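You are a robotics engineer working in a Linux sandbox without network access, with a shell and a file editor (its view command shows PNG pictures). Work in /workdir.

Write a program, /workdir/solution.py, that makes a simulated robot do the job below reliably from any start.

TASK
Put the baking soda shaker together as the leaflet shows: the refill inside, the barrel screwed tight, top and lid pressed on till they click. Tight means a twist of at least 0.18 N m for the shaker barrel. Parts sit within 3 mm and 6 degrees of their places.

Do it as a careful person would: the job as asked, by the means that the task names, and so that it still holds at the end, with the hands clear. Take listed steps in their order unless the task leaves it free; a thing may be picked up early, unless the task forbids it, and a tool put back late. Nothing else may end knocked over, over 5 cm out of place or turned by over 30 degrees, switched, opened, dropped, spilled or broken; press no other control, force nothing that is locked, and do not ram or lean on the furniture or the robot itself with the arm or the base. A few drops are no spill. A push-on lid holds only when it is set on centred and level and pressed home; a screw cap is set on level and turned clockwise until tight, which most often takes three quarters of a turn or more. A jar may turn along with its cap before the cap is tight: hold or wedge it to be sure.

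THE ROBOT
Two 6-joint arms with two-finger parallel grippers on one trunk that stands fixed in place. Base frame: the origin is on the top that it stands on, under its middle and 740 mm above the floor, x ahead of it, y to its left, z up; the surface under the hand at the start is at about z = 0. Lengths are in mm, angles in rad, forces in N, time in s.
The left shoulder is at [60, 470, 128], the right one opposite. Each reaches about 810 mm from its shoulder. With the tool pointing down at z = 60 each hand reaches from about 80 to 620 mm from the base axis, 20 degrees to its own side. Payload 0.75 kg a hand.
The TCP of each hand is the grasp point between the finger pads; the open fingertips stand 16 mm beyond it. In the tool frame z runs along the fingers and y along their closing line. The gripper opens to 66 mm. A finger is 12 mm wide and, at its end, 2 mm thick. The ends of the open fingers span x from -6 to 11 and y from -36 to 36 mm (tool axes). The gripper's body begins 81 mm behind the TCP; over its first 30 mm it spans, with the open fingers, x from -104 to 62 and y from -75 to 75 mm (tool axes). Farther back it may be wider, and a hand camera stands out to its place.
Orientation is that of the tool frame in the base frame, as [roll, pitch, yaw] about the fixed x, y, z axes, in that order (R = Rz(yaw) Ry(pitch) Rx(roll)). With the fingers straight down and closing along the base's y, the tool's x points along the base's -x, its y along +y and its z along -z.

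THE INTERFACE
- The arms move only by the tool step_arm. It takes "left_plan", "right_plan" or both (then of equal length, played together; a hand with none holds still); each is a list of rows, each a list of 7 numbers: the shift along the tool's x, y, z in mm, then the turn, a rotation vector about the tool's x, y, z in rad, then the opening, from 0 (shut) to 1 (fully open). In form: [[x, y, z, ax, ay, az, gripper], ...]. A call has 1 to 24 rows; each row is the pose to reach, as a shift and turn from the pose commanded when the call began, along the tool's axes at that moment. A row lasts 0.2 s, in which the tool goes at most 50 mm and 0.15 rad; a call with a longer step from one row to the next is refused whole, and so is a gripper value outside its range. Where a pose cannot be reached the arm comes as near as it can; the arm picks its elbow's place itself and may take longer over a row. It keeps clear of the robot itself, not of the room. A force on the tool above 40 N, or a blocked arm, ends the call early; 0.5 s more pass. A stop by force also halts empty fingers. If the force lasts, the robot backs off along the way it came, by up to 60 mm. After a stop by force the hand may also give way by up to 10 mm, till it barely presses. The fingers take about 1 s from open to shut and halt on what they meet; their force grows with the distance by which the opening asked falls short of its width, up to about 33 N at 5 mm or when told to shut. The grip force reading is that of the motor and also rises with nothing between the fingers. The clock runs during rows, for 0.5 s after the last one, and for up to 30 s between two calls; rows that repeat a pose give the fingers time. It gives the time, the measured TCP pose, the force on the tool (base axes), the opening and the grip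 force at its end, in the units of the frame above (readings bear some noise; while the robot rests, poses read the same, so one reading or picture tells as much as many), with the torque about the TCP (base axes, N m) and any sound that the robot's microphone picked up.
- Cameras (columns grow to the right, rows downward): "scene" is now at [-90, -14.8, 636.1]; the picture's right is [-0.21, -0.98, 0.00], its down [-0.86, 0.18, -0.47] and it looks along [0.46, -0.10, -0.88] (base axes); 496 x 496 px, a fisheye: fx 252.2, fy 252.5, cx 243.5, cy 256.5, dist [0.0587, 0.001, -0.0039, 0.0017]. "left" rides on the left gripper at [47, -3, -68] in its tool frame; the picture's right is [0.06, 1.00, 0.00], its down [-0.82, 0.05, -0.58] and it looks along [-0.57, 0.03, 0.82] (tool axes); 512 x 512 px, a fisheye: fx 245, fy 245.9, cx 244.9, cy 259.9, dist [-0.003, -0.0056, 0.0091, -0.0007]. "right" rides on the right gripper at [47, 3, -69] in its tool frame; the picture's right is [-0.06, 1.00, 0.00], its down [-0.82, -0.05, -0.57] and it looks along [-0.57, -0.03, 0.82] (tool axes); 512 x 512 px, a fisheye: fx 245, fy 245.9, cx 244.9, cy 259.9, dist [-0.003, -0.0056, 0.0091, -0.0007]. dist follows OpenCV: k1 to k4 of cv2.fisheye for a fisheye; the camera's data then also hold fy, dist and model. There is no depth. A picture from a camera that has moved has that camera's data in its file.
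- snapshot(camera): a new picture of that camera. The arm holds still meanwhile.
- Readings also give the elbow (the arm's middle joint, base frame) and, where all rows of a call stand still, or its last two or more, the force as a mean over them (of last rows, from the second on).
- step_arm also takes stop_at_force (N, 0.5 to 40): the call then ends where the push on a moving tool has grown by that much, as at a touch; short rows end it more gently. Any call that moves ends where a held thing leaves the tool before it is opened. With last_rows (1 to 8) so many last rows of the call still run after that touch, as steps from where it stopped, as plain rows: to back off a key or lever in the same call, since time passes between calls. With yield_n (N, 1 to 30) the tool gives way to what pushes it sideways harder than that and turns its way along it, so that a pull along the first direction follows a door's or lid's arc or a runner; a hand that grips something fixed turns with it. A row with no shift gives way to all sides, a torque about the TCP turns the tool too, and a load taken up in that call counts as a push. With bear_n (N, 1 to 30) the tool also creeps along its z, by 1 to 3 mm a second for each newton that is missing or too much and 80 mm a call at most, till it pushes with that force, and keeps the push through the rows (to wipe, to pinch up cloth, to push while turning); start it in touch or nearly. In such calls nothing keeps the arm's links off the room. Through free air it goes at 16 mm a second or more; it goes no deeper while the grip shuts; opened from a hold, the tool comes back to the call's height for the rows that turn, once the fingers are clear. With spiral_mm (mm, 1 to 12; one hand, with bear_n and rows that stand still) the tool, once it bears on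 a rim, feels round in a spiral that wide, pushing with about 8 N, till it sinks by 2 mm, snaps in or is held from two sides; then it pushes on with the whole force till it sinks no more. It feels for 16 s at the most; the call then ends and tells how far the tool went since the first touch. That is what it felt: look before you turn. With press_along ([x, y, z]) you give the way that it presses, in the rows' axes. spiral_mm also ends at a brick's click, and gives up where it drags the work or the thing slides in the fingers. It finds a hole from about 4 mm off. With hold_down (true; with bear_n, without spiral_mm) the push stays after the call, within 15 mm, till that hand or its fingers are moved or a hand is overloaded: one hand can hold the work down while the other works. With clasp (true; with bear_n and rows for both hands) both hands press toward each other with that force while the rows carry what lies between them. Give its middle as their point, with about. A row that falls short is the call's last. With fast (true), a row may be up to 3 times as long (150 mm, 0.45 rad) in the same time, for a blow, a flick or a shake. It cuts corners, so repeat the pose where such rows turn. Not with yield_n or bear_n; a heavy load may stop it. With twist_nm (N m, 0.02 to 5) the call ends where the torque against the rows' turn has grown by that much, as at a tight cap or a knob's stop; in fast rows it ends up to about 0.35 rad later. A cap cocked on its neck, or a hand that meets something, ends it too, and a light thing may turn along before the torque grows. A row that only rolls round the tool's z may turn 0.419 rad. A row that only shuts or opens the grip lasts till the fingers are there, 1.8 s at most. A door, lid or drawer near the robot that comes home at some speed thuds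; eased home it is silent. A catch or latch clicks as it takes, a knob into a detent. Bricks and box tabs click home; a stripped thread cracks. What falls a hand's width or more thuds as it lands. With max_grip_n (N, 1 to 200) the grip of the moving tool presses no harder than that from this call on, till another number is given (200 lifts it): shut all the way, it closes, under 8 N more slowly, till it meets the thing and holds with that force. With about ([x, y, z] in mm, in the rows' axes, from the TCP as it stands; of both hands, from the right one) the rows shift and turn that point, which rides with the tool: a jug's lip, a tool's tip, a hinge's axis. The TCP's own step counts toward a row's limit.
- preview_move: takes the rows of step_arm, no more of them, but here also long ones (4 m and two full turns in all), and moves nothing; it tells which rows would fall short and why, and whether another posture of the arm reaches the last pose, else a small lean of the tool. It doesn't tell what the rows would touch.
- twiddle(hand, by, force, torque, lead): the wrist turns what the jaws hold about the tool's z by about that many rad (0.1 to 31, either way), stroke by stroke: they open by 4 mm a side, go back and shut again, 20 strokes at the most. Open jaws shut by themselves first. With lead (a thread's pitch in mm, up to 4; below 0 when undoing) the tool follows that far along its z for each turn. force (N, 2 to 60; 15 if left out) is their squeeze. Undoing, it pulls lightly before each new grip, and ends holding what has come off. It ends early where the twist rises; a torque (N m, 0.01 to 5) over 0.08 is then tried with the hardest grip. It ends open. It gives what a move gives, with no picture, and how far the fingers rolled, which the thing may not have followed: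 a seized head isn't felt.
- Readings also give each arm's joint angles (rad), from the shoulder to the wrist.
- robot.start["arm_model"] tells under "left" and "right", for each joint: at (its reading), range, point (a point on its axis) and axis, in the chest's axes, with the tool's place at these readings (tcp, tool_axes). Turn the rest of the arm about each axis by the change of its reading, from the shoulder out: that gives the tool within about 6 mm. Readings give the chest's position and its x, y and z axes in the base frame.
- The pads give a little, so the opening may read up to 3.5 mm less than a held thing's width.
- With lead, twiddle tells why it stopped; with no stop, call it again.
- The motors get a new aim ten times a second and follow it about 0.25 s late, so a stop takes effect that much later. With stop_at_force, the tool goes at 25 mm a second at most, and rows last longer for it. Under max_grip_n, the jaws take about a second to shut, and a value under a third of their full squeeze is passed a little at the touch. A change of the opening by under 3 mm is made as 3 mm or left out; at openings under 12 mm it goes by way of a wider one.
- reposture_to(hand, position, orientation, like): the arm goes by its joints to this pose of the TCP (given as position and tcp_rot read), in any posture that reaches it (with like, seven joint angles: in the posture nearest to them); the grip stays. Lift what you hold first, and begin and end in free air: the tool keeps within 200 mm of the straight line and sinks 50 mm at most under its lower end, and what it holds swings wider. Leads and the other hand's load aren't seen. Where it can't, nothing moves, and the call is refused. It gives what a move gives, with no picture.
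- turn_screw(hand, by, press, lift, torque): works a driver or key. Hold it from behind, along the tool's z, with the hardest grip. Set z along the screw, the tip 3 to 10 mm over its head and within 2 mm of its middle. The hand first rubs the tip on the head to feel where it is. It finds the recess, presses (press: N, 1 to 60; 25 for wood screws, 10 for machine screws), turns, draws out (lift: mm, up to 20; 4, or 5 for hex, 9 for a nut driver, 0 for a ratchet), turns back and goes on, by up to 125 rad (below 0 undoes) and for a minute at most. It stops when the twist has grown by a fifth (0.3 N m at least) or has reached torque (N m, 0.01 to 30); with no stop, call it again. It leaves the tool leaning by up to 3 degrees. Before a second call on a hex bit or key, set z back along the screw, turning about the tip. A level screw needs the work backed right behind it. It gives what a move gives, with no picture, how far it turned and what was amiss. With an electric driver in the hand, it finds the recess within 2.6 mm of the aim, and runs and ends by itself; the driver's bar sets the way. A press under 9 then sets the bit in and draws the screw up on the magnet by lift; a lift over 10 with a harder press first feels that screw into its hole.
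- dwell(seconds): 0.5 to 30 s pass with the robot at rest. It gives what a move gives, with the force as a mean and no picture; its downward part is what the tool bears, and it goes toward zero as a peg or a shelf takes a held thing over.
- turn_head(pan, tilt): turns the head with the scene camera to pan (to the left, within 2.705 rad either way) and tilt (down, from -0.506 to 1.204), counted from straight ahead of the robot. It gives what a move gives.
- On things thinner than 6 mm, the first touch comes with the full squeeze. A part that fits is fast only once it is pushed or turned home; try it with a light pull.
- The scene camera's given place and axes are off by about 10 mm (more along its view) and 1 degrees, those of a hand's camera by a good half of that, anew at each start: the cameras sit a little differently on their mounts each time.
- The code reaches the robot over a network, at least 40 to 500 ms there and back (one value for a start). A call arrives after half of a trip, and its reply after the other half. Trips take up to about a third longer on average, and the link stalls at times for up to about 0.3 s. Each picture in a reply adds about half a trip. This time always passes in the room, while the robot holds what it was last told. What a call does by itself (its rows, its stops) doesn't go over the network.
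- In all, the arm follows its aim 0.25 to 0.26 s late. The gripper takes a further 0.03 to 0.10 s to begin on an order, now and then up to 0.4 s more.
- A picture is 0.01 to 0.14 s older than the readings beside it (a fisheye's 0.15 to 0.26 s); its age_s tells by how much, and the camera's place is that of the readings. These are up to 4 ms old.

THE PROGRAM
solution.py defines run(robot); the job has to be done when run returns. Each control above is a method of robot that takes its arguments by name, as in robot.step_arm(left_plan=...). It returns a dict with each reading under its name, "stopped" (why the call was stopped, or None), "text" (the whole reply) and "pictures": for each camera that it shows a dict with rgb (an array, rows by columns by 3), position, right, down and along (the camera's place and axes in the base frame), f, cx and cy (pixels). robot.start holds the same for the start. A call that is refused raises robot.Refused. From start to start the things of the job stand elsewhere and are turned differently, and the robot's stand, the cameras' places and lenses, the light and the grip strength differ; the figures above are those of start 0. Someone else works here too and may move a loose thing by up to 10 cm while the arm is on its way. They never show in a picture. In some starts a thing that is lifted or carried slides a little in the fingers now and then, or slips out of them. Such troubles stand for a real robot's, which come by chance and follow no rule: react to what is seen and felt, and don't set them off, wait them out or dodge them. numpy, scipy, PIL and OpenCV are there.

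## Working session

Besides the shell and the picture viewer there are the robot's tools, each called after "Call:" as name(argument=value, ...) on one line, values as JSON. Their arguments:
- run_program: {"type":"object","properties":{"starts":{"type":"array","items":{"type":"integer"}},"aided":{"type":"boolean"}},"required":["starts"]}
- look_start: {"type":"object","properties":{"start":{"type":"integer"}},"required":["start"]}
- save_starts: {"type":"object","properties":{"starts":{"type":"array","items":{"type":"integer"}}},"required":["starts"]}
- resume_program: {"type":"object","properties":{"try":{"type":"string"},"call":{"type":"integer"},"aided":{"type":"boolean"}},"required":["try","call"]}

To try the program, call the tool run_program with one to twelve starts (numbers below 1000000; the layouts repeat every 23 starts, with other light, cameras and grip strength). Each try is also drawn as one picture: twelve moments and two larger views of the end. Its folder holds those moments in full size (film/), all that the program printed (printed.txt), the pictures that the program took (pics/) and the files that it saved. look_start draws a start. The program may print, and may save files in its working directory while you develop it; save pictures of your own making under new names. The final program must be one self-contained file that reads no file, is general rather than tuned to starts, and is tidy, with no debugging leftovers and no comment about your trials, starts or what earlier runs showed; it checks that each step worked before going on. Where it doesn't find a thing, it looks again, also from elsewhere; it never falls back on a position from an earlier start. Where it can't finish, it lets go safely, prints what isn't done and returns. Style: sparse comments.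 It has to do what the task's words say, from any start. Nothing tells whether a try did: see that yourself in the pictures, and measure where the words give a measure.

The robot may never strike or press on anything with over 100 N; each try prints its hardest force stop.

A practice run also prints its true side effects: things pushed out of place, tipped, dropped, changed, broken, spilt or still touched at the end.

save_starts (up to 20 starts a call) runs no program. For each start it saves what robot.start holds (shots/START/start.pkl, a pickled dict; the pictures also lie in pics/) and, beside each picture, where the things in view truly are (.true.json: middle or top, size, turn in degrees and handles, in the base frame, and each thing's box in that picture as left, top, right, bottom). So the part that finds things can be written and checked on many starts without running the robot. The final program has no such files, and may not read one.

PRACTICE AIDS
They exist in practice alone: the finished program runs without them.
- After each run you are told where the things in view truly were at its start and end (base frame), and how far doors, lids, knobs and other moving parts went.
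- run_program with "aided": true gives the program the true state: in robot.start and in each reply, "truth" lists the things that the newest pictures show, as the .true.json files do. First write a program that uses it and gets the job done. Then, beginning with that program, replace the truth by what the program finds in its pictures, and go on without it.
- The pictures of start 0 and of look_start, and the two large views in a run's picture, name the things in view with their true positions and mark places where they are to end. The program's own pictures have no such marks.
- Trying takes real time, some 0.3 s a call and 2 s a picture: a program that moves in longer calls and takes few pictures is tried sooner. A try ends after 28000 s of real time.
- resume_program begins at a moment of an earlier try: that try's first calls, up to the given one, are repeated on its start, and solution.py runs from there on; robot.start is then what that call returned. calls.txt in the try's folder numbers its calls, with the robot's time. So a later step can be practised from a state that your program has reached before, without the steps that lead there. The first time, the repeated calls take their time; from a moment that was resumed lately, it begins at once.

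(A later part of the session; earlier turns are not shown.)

Call:
run_program(starts=[23,24,25,26,27,28,29,30,31,32,33,34], aided=true)

```text
start 23: the program ran to its end; ended at 8 s after 10 calls; force stops 0; side effects: none; picture: runs/034_start23/film.png
truly, at the start (base frame, mm): shaker cup middle [171.0, 228.0, 38.0], turned 101.0 degrees; baking soda refill middle [218.0, -161.0, 50.0], turned 105.0 degrees; shaker seal middle [297.0, 363.0, 13.0], turned 167.0 degrees; grip band middle [147.0, -49.0, 20.0], turned 49.0 degrees; lump sieve middle [314.0, 83.0, 17.0], turned 38.0 degrees; shaker barrel middle [130.0, 107.0, 29.0], turned -39.0 degrees; sprinkler top middle [225.0, -271.0, 25.0], turned 156.0 degrees; shaker lid middle [142.0, -140.0, 11.0], turned -18.0 degrees
truly, at the end (base frame, mm): shaker cup middle [171.0, 228.0, 38.0], turned 101.0 degrees; baking soda refill middle [218.0, -161.0, 50.0], turned 105.0 degrees; shaker seal middle [297.0, 363.0, 13.0], turned 167.0 degrees; grip band middle [147.0, -49.0, 20.0], turned 49.0 degrees; lump sieve middle [314.0, 83.0, 17.0], turned 38.0 degrees; shaker barrel middle [130.0, 107.0, 29.0], turned -39.0 degrees; sprinkler top middle [225.0, -271.0, 25.0], turned 156.0 degrees; shaker lid middle [142.0, -140.0, 11.0], turned -18.0 degrees
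real 7 cpu 0

start 24: the program ran to its end; ended at 11 s after 10 calls; force stops 0; side effects: none; picture: runs/034_start24/film.png
truly, at the start (base frame, mm): shaker cup middle [321.0, -17.0, 38.0], turned 39.0 degrees; baking soda refill middle [215.0, -13.0, 50.0], turned 127.0 degrees; shaker seal middle [332.0, 158.0, 13.0], turned -112.0 degrees; grip band middle [267.0, -166.0, 23.0], turned 76.0 degrees; lump sieve middle [322.0, -361.0, 17.0], turned 162.0 degrees; shaker barrel middle [147.0, 170.0, 35.0], turned -142.0 degrees; sprinkler top middle [19.0, -189.0, 16.0], turned -14.0 degrees; shaker lid middle [107.0, -14.0, 6.0], turned -90.0 degrees; shaker board middle [370.0, -70.0, 5.0], turned -90.0 degrees; shaker leaflet middle [677.0, -70.0, 133.0], turned -90.0 degrees
truly, at the end (base frame, mm): shaker cup middle [321.0, -17.0, 38.0], turned 39.0 degrees; baking soda refill middle [215.0, -13.0, 50.0], turned 127.0 degrees; shaker seal middle [332.0, 158.0, 13.0], turned -112.0 degrees; grip band middle [267.0, -166.0, 23.0], turned 76.0 degrees; lump sieve middle [322.0, -361.0, 17.0], turned 162.0 degrees; shaker barrel middle [147.0, 170.0, 35.0], turned -142.0 degrees; sprinkler top middle [19.0, -189.0, 16.0], turned -14.0 degrees; shaker lid middle [107.0, -14.0, 6.0], turned -90.0 degrees
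real 9 cpu 0

start 25: the program ran to its end; ended at 11 s after 10 calls; force stops 0; side effects: none; picture: runs/034_start25/film.png
truly, at the start (base frame, mm): shaker cup middle [146.0, 59.0, 35.0], turned -55.0 degrees; baking soda refill middle [210.0, 314.0, 50.0], turned -78.0 degrees; shaker seal middle [197.0, 150.0, 13.0], turned 106.0 degrees; grip band middle [268.0, 39.0, 23.0], turned -75.0 degrees; lump sieve middle [160.0, -163.0, 15.0], turned -95.0 degrees; shaker barrel middle [302.0, 147.0, 38.0], turned 10.0 degrees; sprinkler top middle [248.0, -339.0, 25.0], turned 61.0 degrees; shaker lid middle [306.0, -118.0, 15.0], turned 23.0 degrees; shaker board middle [370.0, 30.0, 5.0], turned -90.0 degrees; shaker leaflet middle [678.0, -4.0, 133.0], turned -90.0 degrees
truly, at the end (base frame, mm): shaker cup middle [146.0, 59.0, 35.0], turned -55.0 degrees; baking soda refill middle [210.0, 314.0, 50.0], turned -78.0 degrees; shaker seal middle [197.0, 150.0, 13.0], turned 106.0 degrees; grip band middle [268.0, 39.0, 23.0], turned -75.0 degrees; lump sieve middle [160.0, -163.0, 15.0], turned -95.0 degrees; shaker barrel middle [302.0, 147.0, 38.0], turned 10.0 degrees; sprinkler top middle [248.0, -339.0, 25.0], turned 61.0 degrees; shaker lid middle [306.0, -118.0, 15.0], turned 23.0 degrees
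real 10 cpu 0

start 26: the program ran to its end; ended at 10 s after 10 calls; force stops 0; side effects: none; picture: runs/034_start26/film.png
truly, at the start (base frame, mm): shaker cup middle [167.0, 25.0, 38.0], turned 63.0 degrees; baking soda refill middle [201.0, 297.0, 50.0], turned -173.0 degrees; shaker seal middle [289.0, 154.0, 13.0], turned -13.0 degrees; grip band middle [312.0, -413.0, 22.0], turned -92.0 degrees; lump sieve middle [299.0, -84.0, 17.0], turned -2.0 degrees; shaker barrel middle [192.0, 148.0, 38.0], turned -34.0 degrees; sprinkler top middle [203.0, -320.0, 25.0], turned -117.0 degrees; shaker lid middle [269.0, -229.0, 15.0], turned -14.0 degrees; shaker board middle [354.0, -6.0, 5.0], turned -89.0 degrees; shaker leaflet middle [680.0, -82.0, 133.0], turned -90.0 degrees
truly, at the end (base frame, mm): shaker cup middle [167.0, 25.0, 38.0], turned 63.0 degrees; baking soda refill middle [201.0, 297.0, 50.0], turned -173.0 degrees; shaker seal middle [289.0, 154.0, 13.0], turned -13.0 degrees; grip band middle [312.0, -413.0, 22.0], turned -92.0 degrees; lump sieve middle [299.0, -84.0, 17.0], turned -2.0 degrees; shaker barrel middle [192.0, 148.0, 38.0], turned -34.0 degrees; sprinkler top middle [203.0, -320.0, 25.0], turned -117.0 degrees; shaker lid middle [269.0, -229.0, 15.0], turned -14.0 degrees
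real 9 cpu 0

start 27: the program ran to its end; ended at 7 s after 10 calls; force stops 0; side effects: none; picture: runs/034_start27/film.png
truly, at the start (base frame, mm): shaker cup middle [303.0, 27.0, 38.0], turned 103.0 degrees; baking soda refill middle [169.0, 335.0, 50.0], turned -80.0 degrees; shaker seal middle [310.0, 398.0, 13.0], turned -132.0 degrees; grip band middle [286.0, -215.0, 23.0], turned -22.0 degrees; lump sieve middle [185.0, -293.0, 17.0], turned -16.0 degrees; shaker barrel middle [66.0, 146.0, 29.0], turned 170.0 degrees; sprinkler top middle [309.0, -126.0, 25.0], turned -76.0 degrees; shaker lid middle [158.0, -206.0, 15.0], turned 34.0 degrees; shaker board middle [362.0, 37.0, 5.0], turned -91.0 degrees; shaker leaflet middle [680.0, 29.0, 133.0], turned -91.0 degrees
truly, at the end (base frame, mm): shaker cup middle [303.0, 27.0, 38.0], turned 103.0 degrees; baking soda refill middle [169.0, 335.0, 50.0], turned -80.0 degrees; shaker seal middle [310.0, 398.0, 13.0], turned -132.0 degrees; grip band middle [286.0, -215.0, 23.0], turned -22.0 degrees; lump sieve middle [185.0, -293.0, 17.0], turned -16.0 degrees; shaker barrel middle [66.0, 146.0, 29.0], turned 170.0 degrees; sprinkler top middle [309.0, -126.0, 25.0], turned -76.0 degrees; shaker lid middle [158.0, -206.0, 15.0], turned 34.0 degrees
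real 7 cpu 0

start 28: the program ran to its end; ended at 8 s after 10 calls; force stops 0; side effects: none; picture: runs/034_start28/film.png
truly, at the start (base frame, mm): shaker cup middle [305.0, 149.0, 38.0], turned -113.0 degrees; baking soda refill middle [102.0, 130.0, 21.0], turned -93.0 degrees; shaker seal middle [248.0, 264.0, 13.0], turned 31.0 degrees; grip band middle [207.0, 44.0, 23.0], turned -158.0 degrees; lump sieve middle [145.0, -95.0, 12.0], turned -132.0 degrees; shaker barrel middle [331.0, 491.0, 38.0], turned 69.0 degrees; sprinkler top middle [303.0, -279.0, 23.0], turned -60.0 degrees; shaker lid middle [193.0, -180.0, 15.0], turned -147.0 degrees; shaker board middle [370.0, 130.0, 5.0], turned -90.0 degrees; shaker leaflet middle [683.0, 159.0, 133.0], turned -90.0 degrees
truly, at the end (base frame, mm): shaker cup middle [305.0, 149.0, 38.0], turned -113.0 degrees; baking soda refill middle [102.0, 130.0, 21.0], turned -93.0 degrees; shaker seal middle [248.0, 264.0, 13.0], turned 31.0 degrees; grip band middle [207.0, 44.0, 23.0], turned -158.0 degrees; lump sieve middle [145.0, -95.0, 12.0], turned -132.0 degrees; shaker barrel middle [331.0, 491.0, 38.0], turned 69.0 degrees; sprinkler top middle [303.0, -279.0, 23.0], turned -60.0 degrees; shaker lid middle [193.0, -180.0, 15.0], turned -147.0 degrees; shaker board middle [370.0, 130.0, 5.0], turned -90.0 degrees
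real 9 cpu 0

start 29: the program ran to its end; ended at 12 s after 10 calls; force stops 0; side effects: none; picture: runs/034_start29/film.png
truly, at the start (base frame, mm): shaker cup middle [317.0, 341.0, 38.0], turned 94.0 degrees; baking soda refill middle [270.0, 241.0, 50.0], turned -147.0 degrees; shaker seal middle [191.0, 348.0, 13.0], turned -105.0 degrees; grip band middle [217.0, 12.0, 23.0], turned 4.0 degrees; lump sieve middle [293.0, -354.0, 17.0], turned 160.0 degrees; shaker barrel middle [152.0, 254.0, 36.0], turned -176.0 degrees; sprinkler top middle [206.0, -259.0, 25.0], turned -158.0 degrees; shaker lid middle [189.0, -160.0, 15.0], turned -153.0 degrees; shaker board middle [367.0, 42.0, 5.0], turned -90.0 degrees; shaker leaflet middle [677.0, 30.0, 133.0], turned -90.0 degrees
truly, at the end (base frame, mm): shaker cup middle [317.0, 341.0, 38.0], turned 94.0 degrees; baking soda refill middle [270.0, 241.0, 50.0], turned -147.0 degrees; shaker seal middle [191.0, 348.0, 13.0], turned -105.0 degrees; grip band middle [217.0, 12.0, 23.0], turned 4.0 degrees; lump sieve middle [293.0, -354.0, 17.0], turned 160.0 degrees; shaker barrel middle [152.0, 254.0, 36.0], turned -176.0 degrees; sprinkler top middle [206.0, -259.0, 25.0], turned -158.0 degrees; shaker lid middle [189.0, -160.0, 15.0], turned -153.0 degrees
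real 10 cpu 0

start 30: the program ran to its end; ended at 9 s after 10 calls; force stops 0; side effects: none; picture: runs/034_start30/film.png
truly, at the start (base frame, mm): shaker cup middle [148.0, -104.0, 35.0], turned -15.0 degrees; baking soda refill middle [290.0, -80.0, 50.0], turned -126.0 degrees; shaker seal middle [231.0, 382.0, 13.0], turned 82.0 degrees; grip band middle [47.0, -100.0, 14.0], turned -116.0 degrees; lump sieve middle [155.0, 20.0, 14.0], turned 121.0 degrees; shaker barrel middle [272.0, 289.0, 38.0], turned 148.0 degrees; sprinkler top middle [284.0, -241.0, 25.0], turned 74.0 degrees; shaker lid middle [258.0, -351.0, 15.0], turned -95.0 degrees; shaker board middle [370.0, 30.0, 5.0], turned -90.0 degrees; shaker leaflet middle [677.0, 30.0, 133.0], turned -90.0 degrees
truly, at the end (base frame, mm): shaker cup middle [148.0, -104.0, 35.0], turned -15.0 degrees; baking soda refill middle [290.0, -80.0, 50.0], turned -126.0 degrees; shaker seal middle [231.0, 382.0, 13.0], turned 82.0 degrees; grip band middle [47.0, -100.0, 14.0], turned -116.0 degrees; lump sieve middle [155.0, 20.0, 14.0], turned 121.0 degrees; shaker barrel middle [272.0, 289.0, 38.0], turned 148.0 degrees; sprinkler top middle [284.0, -241.0, 25.0], turned 74.0 degrees; shaker lid middle [258.0, -351.0, 15.0], turned -95.0 degrees
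real 9 cpu 0

start 31: the program ran to its end; ended at 10 s after 10 calls; force stops 0; side effects: none; picture: runs/034_start31/film.png
truly, at the start (base frame, mm): shaker cup middle [286.0, -11.0, 38.0], turned 106.0 degrees; baking soda refill middle [236.0, 195.0, 50.0], turned 55.0 degrees; shaker seal middle [238.0, 300.0, 13.0], turned -13.0 degrees; grip band middle [204.0, -402.0, 23.0], turned -145.0 degrees; lump sieve middle [119.0, -165.0, 8.0], turned 8.0 degrees; shaker barrel middle [139.0, 81.0, 34.0], turned 22.0 degrees; sprinkler top middle [319.0, -413.0, 25.0], turned -34.0 degrees; shaker lid middle [161.0, -51.0, 14.0], turned -123.0 degrees; shaker board middle [370.0, -70.0, 5.0], turned -90.0 degrees; shaker leaflet middle [677.0, -70.0, 133.0], turned -90.0 degrees
truly, at the end (base frame, mm): shaker cup middle [286.0, -11.0, 38.0], turned 106.0 degrees; baking soda refill middle [236.0, 195.0, 50.0], turned 55.0 degrees; shaker seal middle [238.0, 300.0, 13.0], turned -13.0 degrees; grip band middle [204.0, -402.0, 23.0], turned -145.0 degrees; lump sieve middle [119.0, -165.0, 8.0], turned 8.0 degrees; shaker barrel middle [139.0, 81.0, 34.0], turned 22.0 degrees; sprinkler top middle [319.0, -413.0, 25.0], turned -34.0 degrees; shaker lid middle [161.0, -51.0, 14.0], turned -123.0 degrees
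real 9 cpu 0

start 32: the program ran to its end; ended at 7 s after 10 calls; force stops 0; side effects: none; picture: runs/034_start32/film.png
truly, at the start (base frame, mm): shaker cup middle [171.0, -265.0, 38.0], turned 156.0 degrees; baking soda refill middle [268.0, 97.0, 50.0], turned -27.0 degrees; shaker seal middle [224.0, 321.0, 13.0], turned -122.0 degrees; grip band middle [264.0, 9.0, 23.0], turned 30.0 degrees; lump sieve middle [49.0, -122.0, 8.0], turned -96.0 degrees; shaker barrel middle [106.0, -32.0, 29.0], turned 48.0 degrees; sprinkler top middle [314.0, -101.0, 25.0], turned 127.0 degrees; shaker lid middle [160.0, 58.0, 14.0], turned -11.0 degrees
truly, at the end (base frame, mm): shaker cup middle [171.0, -265.0, 38.0], turned 156.0 degrees; baking soda refill middle [268.0, 97.0, 50.0], turned -27.0 degrees; shaker seal middle [224.0, 321.0, 13.0], turned -122.0 degrees; grip band middle [264.0, 9.0, 23.0], turned 30.0 degrees; lump sieve middle [49.0, -122.0, 8.0], turned -96.0 degrees; shaker barrel middle [106.0, -32.0, 29.0], turned 48.0 degrees; sprinkler top middle [314.0, -101.0, 25.0], turned 127.0 degrees; shaker lid middle [160.0, 58.0, 14.0], turned -11.0 degrees
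real 7 cpu 0

start 33: the program ran to its end; ended at 8 s after 10 calls; force stops 0; side effects: none; picture: runs/034_start33/film.png
truly, at the start (base frame, mm): shaker cup middle [276.0, -10.0, 38.0], turned -45.0 degrees; baking soda refill middle [168.0, -16.0, 50.0], turned 135.0 degrees; shaker seal middle [312.0, 119.0, 13.0], turned -85.0 degrees; grip band middle [175.0, -325.0, 23.0], turned 161.0 degrees; lump sieve middle [248.0, -146.0, 17.0], turned -109.0 degrees; shaker barrel middle [213.0, 206.0, 38.0], turned -101.0 degrees; sprinkler top middle [155.0, -100.0, 23.0], turned 116.0 degrees; shaker lid middle [317.0, -387.0, 15.0], turned -105.0 degrees; shaker board middle [368.0, -62.0, 5.0], turned -90.0 degrees; shaker leaflet middle [683.0, -85.0, 133.0], turned -91.0 degrees
truly, at the end (base frame, mm): shaker cup middle [276.0, -10.0, 38.0], turned -45.0 degrees; baking soda refill middle [168.0, -16.0, 50.0], turned 135.0 degrees; shaker seal middle [312.0, 119.0, 13.0], turned -85.0 degrees; grip band middle [175.0, -325.0, 23.0], turned 161.0 degrees; lump sieve middle [248.0, -146.0, 17.0], turned -109.0 degrees; shaker barrel middle [213.0, 206.0, 38.0], turned -101.0 degrees; sprinkler top middle [155.0, -100.0, 23.0], turned 116.0 degrees; shaker lid middle [317.0, -387.0, 15.0], turned -105.0 degrees
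real 8 cpu 0

start 34: the program ran to its end; ended at 8 s after 10 calls; force stops 0; side effects: none; picture: runs/034_start34/film.png
truly, at the start (base frame, mm): shaker cup middle [120.0, 55.0, 29.0], turned -51.0 degrees; baking soda refill middle [210.0, 279.0, 50.0], turned 94.0 degrees; shaker seal middle [317.0, 63.0, 13.0], turned 27.0 degrees; grip band middle [304.0, -135.0, 23.0], turned 85.0 degrees; lump sieve middle [253.0, -381.0, 17.0], turned 77.0 degrees; shaker barrel middle [275.0, -48.0, 38.0], turned -80.0 degrees; sprinkler top middle [224.0, -277.0, 25.0], turned 133.0 degrees; shaker lid middle [118.0, -170.0, 6.0], turned 156.0 degrees; shaker board middle [370.0, -20.0, 5.0], turned -90.0 degrees; shaker leaflet middle [677.0, -20.0, 133.0], turned -90.0 degrees
truly, at the end (base frame, mm): shaker cup middle [120.0, 55.0, 29.0], turned -51.0 degrees; baking soda refill middle [210.0, 279.0, 50.0], turned 94.0 degrees; shaker seal middle [317.0, 63.0, 13.0], turned 27.0 degrees; grip band middle [304.0, -135.0, 23.0], turned 85.0 degrees; lump sieve middle [253.0, -381.0, 17.0], turned 77.0 degrees; shaker barrel middle [275.0, -48.0, 38.0], turned -80.0 degrees; sprinkler top middle [224.0, -277.0, 25.0], turned 133.0 degrees; shaker lid middle [118.0, -170.0, 6.0], turned 156.0 degrees
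real 8 cpu 0
```

```bash
cd /workdir; cat runs/034*/say.txt | cut -c1-200
```

```text
[1 0s v-1] calibrated left True [ 40.5  -1.6 -70.3]
[3 2s v-1] calibrated right True [ 52.7   4.7 -81.2]
[1 0s v-1] calibrated left True [ 48.7  -2.5 -70.3]
[3 3s v-1] calibrated right True [ 44.4   4.7 -65.9]
[1 0s v-1] calibrated left True [ 47.8  -4.2 -58.3]
[3 3s v-1] calibrated right True [ 49.    9.4 -66.5]
[1 0s v-1] calibrated left True [ 44.8  -3.3 -66.4]
[3 3s v-1] calibrated right True [ 47.1   4.7 -68.4]
[1 0s v-1] calibrated left True [ 52.7  -2.7 -74.2]
[3 2s v-1] calibrated right True [ 49.3   3.  -72.2]
[1 0s v-1] calibrated left True [ 43.2  -1.6 -68.1]
[3 2s v-1] calibrated right True [ 45.5   4.8 -64. ]
[1 0s v-1] calibrated left True [ 48.4  -3.2 -74.1]
[3 2s v-1] calibrated right True [ 41.9   6.  -64.8]
[1 0s v-1] calibrated left True [ 47.9  -5.7 -74.3]
[3 2s v-1] calibrated right True [ 49.1  10.9 -72.1]
[1 0s v-1] calibrated left True [ 46.8   1.  -79.1]
[3 3s v-1] calibrated right True [ 43.6  -0.4 -62. ]
[1 0s v-1] calibrated left True [ 47.4   1.5 -66.1]
[3 2s v-1] calibrated right True [ 38.2   1.7 -60.6]
[1 0s v-1] calibrated left True [ 46.9  -6.7 -64.6]
[3 2s v-1] calibrated right True [ 44.6   2.6 -69.8]
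[1 0s v-1] calibrated left True [ 47.   -4.2 -69.7]
[3 3s v-1] calibrated right True [ 54.9   3.2 -70.9]
```

```bash
cd /workdir && ls src dev runs | head -120 && wc -l src/* && cat src/a_geom.py src/b_view.py
```

```text
dev:
base0.py
build.py
calfing.py
calfing2.py
calprof.py
dbg.py
e1.py
e10.py
e2.py
e3.py
e4.py
e5.py
e6.py
e7.py
e8.py
e9.py
fric.py
kin.py
lib.py
mont.py
mv.py
offs.py
proto.py
show.py
tr.py
truth.py
vis0.py
z.py

runs:
003_start19
004_start19
005_start7
006_start10
007_start19
008_start19
009_start19
010_start19
011_start19
012_start19
013_start19
014_start19
014_start4
015_start11
015_start19
015_start4
016_start19
017_start19
018_start19
019_start19
020_start19
021_start19
022_start19
023_start19
024_start19
025_start19
026_start19
027_start19
028_start19
029_start19
030_start19
031_start19
032_start19
033_start19
034_start23
034_start24
034_start25
034_start26
034_start27
034_start28
034_start29
034_start30
034_start31
034_start32
034_start33
034_start34

src:
a_geom.py
b_view.py
c_arm.py
e_job.py
  164 src/a_geom.py
  219 src/b_view.py
  258 src/c_arm.py
  484 src/e_job.py
 1125 total
"""Assembles the baking soda shaker: cup, refill, seal, barrel, band, sieve, top, lid."""
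from dataclasses import dataclass
from functools import cache

import cv2
import numpy as np
from scipy.optimize import least_squares, linear_sum_assignment
from scipy.spatial.transform import Rotation

UP = np.array([0.0, 0.0, 1.0])
BOARD_SIZE = np.array([410.0, 800.0])
BOARD_TOP = 9.0
TIP = 16.0
OPEN = 66.0


def rot(w):
    return Rotation.from_rotvec(w).as_matrix()


def rotvec(R):
    return Rotation.from_matrix(R).as_rotvec()


def norm(v):
    return np.linalg.norm(v, axis=-1)


def unit(v):
    return v / (np.linalg.norm(v, axis=-1, keepdims=True) + 1e-12)


def across(v, axis):
    return v - (v @ axis)[..., None] * axis


def angle(a, b):
    return np.degrees(np.arctan2(norm(np.cross(a, b)), a @ b))


def swing(a, b):
    return rot(unit(np.cross(a, b)) * np.radians(angle(a, b)))


def downward(yaw):
    return rot(UP * yaw) @ np.diag([-1.0, 1.0, -1.0])


@dataclass(frozen=True)
class Shape:
    """A round part: tubes (inner radius, outer radius, z from, z to) and visible rings (radius, z, weight)."""
    tubes: tuple
    rings: tuple
    seat: float

    @property
    def height(self):
        return max(t[3] for t in self.tubes)

    @property
    def radius(self):
        return max(t[1] for t in self.tubes)


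SHAPES = {
    'cup': Shape(((0, 29.4, 0, 4), (23.5, 29.4, 4, 39.7), (23.5, 25.3, 39.7, 57.8)),
                 ((29.9, 0, 0.7), (29.9, 4.6, 0.5), (29.3, 39.7, 1), (25.4, 39.9, 0.6), (25.3, 57.8, 0.6), (23.5, 57.8, 1.3)), 0.0),
    'refill': Shape(((0, 21.3, 0, 81.4),), ((21.3, 1.5, 0.6), (21.3, 81.4, 1)), 5.0),
    'seal': Shape(((26.9, 29.4, 0, 8),), ((29.3, 0.4, 1), (29.3, 7.6, 1), (27, 0.4, 0.8), (27, 7.6, 0.8)), 40.0),
    'barrel': Shape(((26.4, 29.6, 0, 12.7), (23.3, 26.3, 12.7, 58)),
                    ((29.6, 0, 0.8), (29.6, 12.7, 0.6), (26.5, 12.9, 0.7), (26.3, 58, 1), (23.3, 58, 1), (23.3, 12.7, 0.6), (26.4, 0, 0.8)), 48.0),
    'band': Shape(((28, 29.9, 0, 28),), ((29.9, 0, 1), (29.9, 28, 1), (28, 0, 1), (28, 28, 0.6)), 60.7),
    'sieve': Shape(((0, 20.7, 0, 7.4), (0, 26.5, 7.4, 15)), ((20.7, 0, 0.4), (26.5, 7.4, 0.5), (26.5, 15, 1), (18.9, 15, 0.7)), 98.6),
    'top': Shape(((0, 29.7, 0, 22.3), (0, 20.8, 22.3, 31)), ((29.7, 0, 0.8), (29.7, 22.3, 1), (20.8, 31, 0.6), (21, 22.5, 0.4)), 93.0),
    'lid': Shape(((0, 24.7, 0, 11.8),), ((24.7, 0, 0.7), (24.7, 11.8, 1)), 116.0),
}
ORDER = list(SHAPES)


@dataclass(frozen=True)
class Body:
    """A part, placed by the middle of its foot and its axis."""
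    name: str
    foot: np.ndarray
    axis: np.ndarray

    @property
    def shape(self):
        return SHAPES[self.name]

    @property
    def middle(self):
        return self.at(self.shape.height / 2)

    @property
    def top(self):
        return self.at(self.shape.height)

    def at(self, z):
        return self.foot + z * self.axis

    def moved(self, shift, R=np.eye(3), about=np.zeros(3)):
        return Body(self.name, about + R @ (self.foot - about) + shift, R @ self.axis)

    def hides(self, points, eye, grow=-0.15):
        P, D = points - self.foot, eye - points
        z, dz = P @ self.axis, D @ self.axis + 1e-9
        P, D = across(P, self.axis), across(D, self.axis)
        a, b, c = (D * D).sum(-1) + 1e-12, (P * D).sum(-1), (P * P).sum(-1)
        hidden = np.zeros(z.shape, bool)
        for inner, outer, z0, z1 in self.shape.tubes:
            t0, t1 = (z0 - grow - z) / dz, (z1 + grow - z) / dz
            lo, hi = np.maximum(np.minimum(t0, t1), 0), np.minimum(np.maximum(t0, t1), 1)
            near, first, last = (a * t * t + 2 * b * t + c for t in (np.clip(-b / a, lo, hi), lo, hi))
            hidden |= (hi > lo) & (near < (outer + grow) ** 2) & (np.maximum(first, last) > (inner - grow) ** 2 * (inner > 0))
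        return hidden

    def outline(self, eye, count=90):
        """Points, tangents and weights of the edges that can be seen from eye."""
        side = across(eye - self.foot, self.axis) + 1e-6
        u, far = unit(side), norm(side)
        v = np.cross(self.axis, u)
        t = (np.arange(count) + 0.5)[:, None] * 2 * np.pi / count
        radial, tangent = np.cos(t) * u + np.sin(t) * v, np.cos(t) * v - np.sin(t) * u
        rows = [(self.at(z) + r * radial, tangent, np.full(count, w)) for r, z, w in self.shape.rings]
        for _, r, z0, z1 in self.shape.tubes:
            if far > 1.02 * r and z1 - z0 > 5.5:
                zs = np.arange(z0 + 1.5, z1 - 1, 180 / count)[:, None]
                weight = np.full(len(zs), np.clip(1.5 * far / norm(eye - self.middle), 0.3, 1))
                for sign in (1, -1):
                    rim = r * (u * r / far + sign * v * np.sqrt(1 - (r / far) ** 2))
                    rows.append((self.at(zs) + rim, np.tile(sign * self.axis, (len(zs), 1)), weight))
        points, tangents, weights = (np.concatenate(column) for column in zip(*rows))
        seen = ~self.hides(points, eye)
        return points[seen], tangents[seen], weights[seen]

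    def distance(self, points):
        P = points - self.middle
        side = norm(across(P, self.axis)) - self.shape.radius
        height = abs(P @ self.axis) - self.shape.height / 2
        return np.hypot(np.maximum(side, 0), np.maximum(height, 0)) + np.minimum(np.maximum(side, height), 0)

    def hull(self):
        u = unit(np.cross(self.axis, [0.6, 0.7, 0.3]))
        t = np.arange(12)[:, None] * np.pi / 6
        ring = self.shape.radius * (np.cos(t) * u + np.sin(t) * np.cross(self.axis, u))
        return np.concatenate([ring + self.foot, ring + self.middle, ring + self.top])


@dataclass(frozen=True)
class Board:
    middle: np.ndarray
    yaw: float

    def margins(self, point):
        local = (point[..., :2] - self.middle) @ rot(UP * self.yaw)[:2, :2]
        return BOARD_SIZE / 2 - abs(local), np.sign(local)

    def inside(self, point):
        return self.margins(point)[0].min(-1)

    def outward(self, point):
        margins, signs = self.margins(point)
        return rot(UP * self.yaw)[:, margins.argmin()] * signs[margins.argmin()]


class View:
    """A fisheye picture with its camera's pose."""

    def __init__(self, picture):
        self.rgb = picture['rgb']
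        self.focal = np.array([picture['f'], picture['fy']])
        self.centre = np.array([picture['cx'], picture['cy']])
        self.dist = np.array(picture['dist'])
        self.eye = np.array(picture['position'], float)
        self.R = rot(rotvec(np.array([picture['right'], picture['down'], picture['along']]).T))
        self.image = cv2.GaussianBlur(self.rgb.astype(np.float32), (0, 0), 0.7)
        self.floor = 0.15 * np.percentile(self.image, 70)
        dark = cv2.GaussianBlur(self.image.max(2), (0, 0), 1.5) < 9
        rows, columns = np.indices(dark.shape)
        dark &= np.hypot(columns - self.centre[0], rows - self.centre[1]) > 235
        self.blind = cv2.dilate(dark.astype(np.uint8), np.ones((13, 13), np.uint8))
        self.blind[[0, 1, 2, -3, -2, -1]] = self.blind[:, [0, 1, 2, -3, -2, -1]] = 1
        self.fingers = None
        self.maps = None

    def stretch(self, theta):
        return 1 + np.polyval([*self.dist[::-1], 0], theta * theta)

    def pixel(self, points):
        X = (points - self.eye) @ self.R
        r = np.hypot(X[..., 0], X[..., 1]) + 1e-9
        theta = np.arctan2(r, X[..., 2])
        return self.centre + self.focal * X[..., :2] * (theta * self.stretch(theta) / r)[..., None]

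    def ray(self, pixels):
        m = (np.asarray(pixels, float) - self.centre) / self.focal
        r = norm(m) + 1e-9
        theta = r
        for _ in range(8):
            theta = r / self.stretch(theta)
        return np.concatenate([m * (np.sin(theta) / r)[..., None], np.cos(theta)[..., None]], -1) @ self.R.T

    def sample(self, pixels, image=None):
        image = self.image if image is None else image
        flat = pixels.reshape(-1, 2).astype(np.float32)
        grid = np.concatenate([flat, np.zeros((1024 - len(flat) % 1024, 2), np.float32)]).reshape(-1, 1024, 2)
        values = cv2.remap(image, grid, None, cv2.INTER_LINEAR, borderMode=cv2.BORDER_REPLICATE)
        return values.reshape((-1,) + image.shape[2:])[:len(flat)].reshape(pixels.shape[:-1] + image.shape[2:])

    def sees(self, points):
        pixels = self.pixel(points)
        seen = self.sample(pixels, self.blind) == 0
        if self.fingers:
            mask, tcp, closing, width = self.fingers
            seen &= (self.sample(pixels, mask) == 0) | (abs((points - tcp) @ closing) < width / 2 - 1.5)
        return seen

    def normals(self, points, tangents):
        pixels = self.pixel(points)
        t = unit(self.pixel(points + 0.05 * tangents) - pixels)
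        return pixels, t[:, ::-1] * [1, -1]

    def slopes(self, points, normals):
        """Pixels along the normals for each mm that the points move."""
        here = self.pixel(points)
        return np.stack([((self.pixel(points + 0.01 * e) - here) * normals).sum(1) / 0.01 for e in np.eye(3)], 1)

    def nearest_edges(self, pixels, normals, reach, image=None):
        """Offset and contrast of the likeliest smooth edge along each normal; a grey image must brighten along it."""
        offsets = np.arange(-int(2 * reach + 2), int(2 * reach + 2) + 0.1, 0.5)
        steps = np.r_[offsets[0] - 0.5, offsets, offsets[-1] + 0.5]
        line = pixels[:, None] + steps[:, None] * normals[:, None]
        along = 1.5 * (normals[:, ::-1] * [1, -1])[:, None]
        strip = self.sample(np.stack([line - along, line, line + along]), image).mean(0)
        change, level = strip[:, 2:] - strip[:, :-2], strip[:, 1:-1]
        i = np.arange(len(pixels))
        if image is None:
            linked = (norm(np.diff(pixels, axis=0)) < 12) & ((normals[1:] * normals[:-1]).sum(1) > 0.9)
            trio = change[np.stack([i - np.r_[False, linked], i, i + np.r_[linked, False]])]
            mean = trio.mean(0)
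            change, level = norm(mean) - 0.8 * norm(trio - mean).mean(0), level.mean(-1)
        change = np.maximum(change, 0)
        contrast = change / (level + self.floor)
        peak = (change[:, 1:-1] >= change[:, :-2]) & (change[:, 1:-1] > change[:, 2:])
        merit = peak * np.sqrt(np.minimum(contrast[:, 1:-1], 0.25)) * np.exp(-0.5 * (offsets[1:-1] / reach) ** 2)
        k = merit.argmax(1) + 1
        a, b, c = change[i, k - 1], change[i, k], change[i, k + 1]
        found = merit.max(1) > 0
        return found * (offsets[k] + 0.25 * (a - c) / np.minimum(a - 2 * b + c, -1e-6)), found * contrast[i, k]

    def edge_sums(self, pixels, normals, weights, reach):
        """Mean contrast across an outline for each shift of it by up to reach pixels."""
        if self.maps is None:
            gx, gy = (cv2.Sobel(self.image, cv2.CV_32F, i, 1 - i, scale=1 / 8) for i in (1, 0))
            level = cv2.GaussianBlur(self.image.mean(2), (0, 0), 1.5) + self.floor
            xx, xy, yy = ((a * b).sum(2) / level ** 2 for a, b in ((gx, gx), (gx, gy), (gy, gy)))
            maps = []
            for t in np.arange(8) * np.pi / 8:
                c, s = float(np.cos(t)), float(np.sin(t))
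                contrast = np.sqrt(np.clip(xx * c * c + 2 * xy * c * s + yy * s * s, 0, 0.01))
                maps.append(cv2.GaussianBlur(contrast * (1 - self.blind), (0, 0), 0.9))
            self.maps = np.pad(maps - 0.7 * np.roll(maps, 4, 0), ((0, 0), (150, 150), (150, 150)))
        turns = np.round(np.arctan2(normals[:, 1], normals[:, 0]) * 8 / np.pi).astype(int) % 8
        total = np.zeros((2 * reach + 1,) * 2, np.float32)
        for k, (x, y), w in zip(turns, np.round(pixels).astype(int) + 150, weights.tolist()):
            total += w * self.maps[k, y - reach:y + reach + 1, x - reach:x + reach + 1]
        return total / (weights.sum() + 5)


def visible_edges(view, body, others, count=90):
    points, tangents, weights = body.outline(view.eye, count)
    seen = view.sees(points)
    for other in others:
        if other is not body:
            seen &= ~other.hides(points, view.eye, 0.1)
    return points[seen], tangents[seen], weights[seen]


def spread(bodies, shift, tilt, own=None, R=np.eye(3), pivot=None):
    """Covariance of the bodies' poses: a shared shift (mm) and tilt (degrees) along R, and each one's own (side, height, tilt)."""
    pivot = bodies[-1].top if pivot is None else pivot
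    link = np.zeros((6 * len(bodies), 6))
    private = np.zeros((6 * len(bodies),) * 2)
    for i, body in enumerate(bodies):
        link[6 * i:6 * i + 6] = np.eye(6)
        link[6 * i:6 * i + 3, 3:] = np.cross(np.eye(3), body.middle - pivot).T
        side, height, lean = own[i] if own else (0.01, 0.01, 0.01)
        axial = np.outer(body.axis, body.axis)
        private[6 * i:6 * i + 3, 6 * i:6 * i + 3] = side ** 2 * (np.eye(3) - axial) + height ** 2 * axial
        private[6 * i + 3:6 * i + 6, 6 * i + 3:6 * i + 6] = np.radians(lean) ** 2 * np.eye(3)
    root = link @ np.kron(np.eye(2), R) * np.r_[np.broadcast_to(shift, 3), np.radians(np.broadcast_to(tilt, 3))]
    return root @ root.T + private


COARSE = (2.5, 2, 1.5, 1.2, 1, 0.8, 0.8)
FINE = (1.5, 1.5, 1.2, 1, 0.8, 0.8)


@dataclass
class Fit:
    bodies: list
    matches: list
    merit: float
    misfit: float

    @property
    def body(self):
        return self.bodies[-1]


def shares(pixels, normals):
    """Less than one where outlines run over the same edge in the picture."""
    apart = pixels[:, None] - pixels
    aside = (apart * normals[:, None]).sum(-1)
    near = np.exp(-(apart * apart).sum(-1) / 50) * (abs(aside) < 1.3) * (abs(normals @ normals.T) > 0.9)
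    i = np.arange(len(pixels))
    return (near * (abs(i[:, None] - i) < 7)).sum(1) / near.sum(1)


def refine(view, bodies, expected, cov, screens=(), reaches=COARSE):
    """Fits the bodies' edges to the picture, held near the expected poses."""
    stiffness = np.linalg.inv(cov)
    for reach in reaches:
        edges = [visible_edges(view, body, [*bodies, *screens]) for body in bodies]
        points, tangents, weights = (np.concatenate(column) for column in zip(*edges))
        if len(points) < 10:
            return Fit(expected, [0.0] * len(bodies), -np.inf, 0.0)
        owner = np.repeat(np.arange(len(bodies)), [len(edge[0]) for edge in edges])
        pixels, normals = view.normals(points, tangents)
        offsets, contrast = view.nearest_edges(pixels, normals, reach)
        strength = weights * np.clip((contrast - 0.006) / 0.035, 0, 1)
        slopes = view.slopes(points, normals)
        J = np.zeros((len(points), len(bodies), 6))
        middles = np.array([body.middle for body in bodies])[owner]
        J[np.arange(len(points)), owner] = np.hstack([slopes, np.cross(points - middles, slopes)])
        J = J.reshape(len(points), -1)
        JW = J.T * (2 * strength / reach ** 2 / (1 + (2 * offsets / reach) ** 2))
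        off = np.concatenate([[*(b.middle - e.middle), *np.cross(e.axis, b.axis)] for b, e in zip(bodies, expected)])
        step = np.linalg.solve(JW @ J + stiffness, JW @ offsets - stiffness @ off)
        bodies = [b.moved(x[:3], rot(x[3:]), b.middle) for b, x in zip(bodies, step.reshape(-1, 6))]
    share = shares(pixels, normals)
    hits = np.bincount(owner, share * strength * np.exp(-0.5 * (offsets / 0.6) ** 2), len(bodies))
    totals = np.bincount(owner, share * weights, len(bodies))
    misfit = off @ stiffness @ off
    return Fit(bodies, list(hits / (totals + 5)), hits.sum() - 0.2 * totals.sum() - 0.7 * misfit, misfit)


def locate(view, expected, shift, tilt, screens=(), keep=4, **priors):
    """Searches for bodies that lie within about twice shift (mm) and tilt (degrees) of the expected poses."""
    cov = spread(expected, shift, tilt, **priors)
    shift, tilt = np.max(shift), np.max(tilt)
    pivot = expected[-1].top
    sight, far = unit(pivot - view.eye), norm(pivot - view.eye)
    reach = int(np.clip(2.2 * shift * view.focal[0] / far, 3, 110))
    u = unit(np.cross(expected[-1].axis, sight))
    v = np.cross(expected[-1].axis, u)
    leans = [np.zeros(3)]
    for ring in np.arange(3.0, min(1.6 * tilt, 10) + 0.1, 3.0):
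        turns = np.linspace(0, 2 * np.pi, 6, endpoint=False) + ring
        leans += [np.radians(ring) * (np.cos(t) * u + np.sin(t) * v) for t in turns]
    steps = int(min(2 * shift, 24) / (0.022 * far))
    shifts = np.arange(-reach, reach + 1) * far / view.focal[0] / shift
    penalty = 0.0006 * (shifts[:, None] ** 2 + shifts ** 2)
    guesses = []
    for lean in leans:
        for depth in np.arange(-steps, steps + 1) * 0.022 * far:
            bodies = [b.moved(depth * sight, rot(lean), pivot) for b in expected]
            edges = [visible_edges(view, b, [*bodies, *screens], 48) for b in bodies]
            points, tangents, weights = (np.concatenate(column) for column in zip(*edges))
            if len(points) > 10:
                sums = view.edge_sums(*view.normals(points, tangents), weights, reach) - penalty
                row, column = np.unravel_index(sums.argmax(), sums.shape)
                turn = swing(sight, view.ray(view.pixel(pivot) + [column - reach, row - reach]))
                guesses.append((sums.max(), [b.moved(0, turn, view.eye) for b in bodies]))
    guesses.sort(key=lambda guess: -guess[0])
    starts = [expected] + [bodies for _, bodies in guesses[:keep]]
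    best = max((refine(view, bodies, expected, cov, screens) for bodies in starts), key=lambda fit: fit.merit)
    for lean in np.radians([3.0, 1.5] if tilt < 2.5 else [6.0, 3.0, 1.5]):
        starts = [[b.moved(0, rot(lean * way), best.body.top) for b in best.bodies] for way in (u, -u, v, -v)]
        best = max([best] + [refine(view, bodies, expected, cov, screens, FINE) for bodies in starts], key=lambda fit: fit.merit)
    TRACE('fit', view=view, bodies=best.bodies, matches=best.matches, expected=expected, screens=list(screens), shift=shift, tilt=tilt, cov=cov)  #dbg
    return best
```

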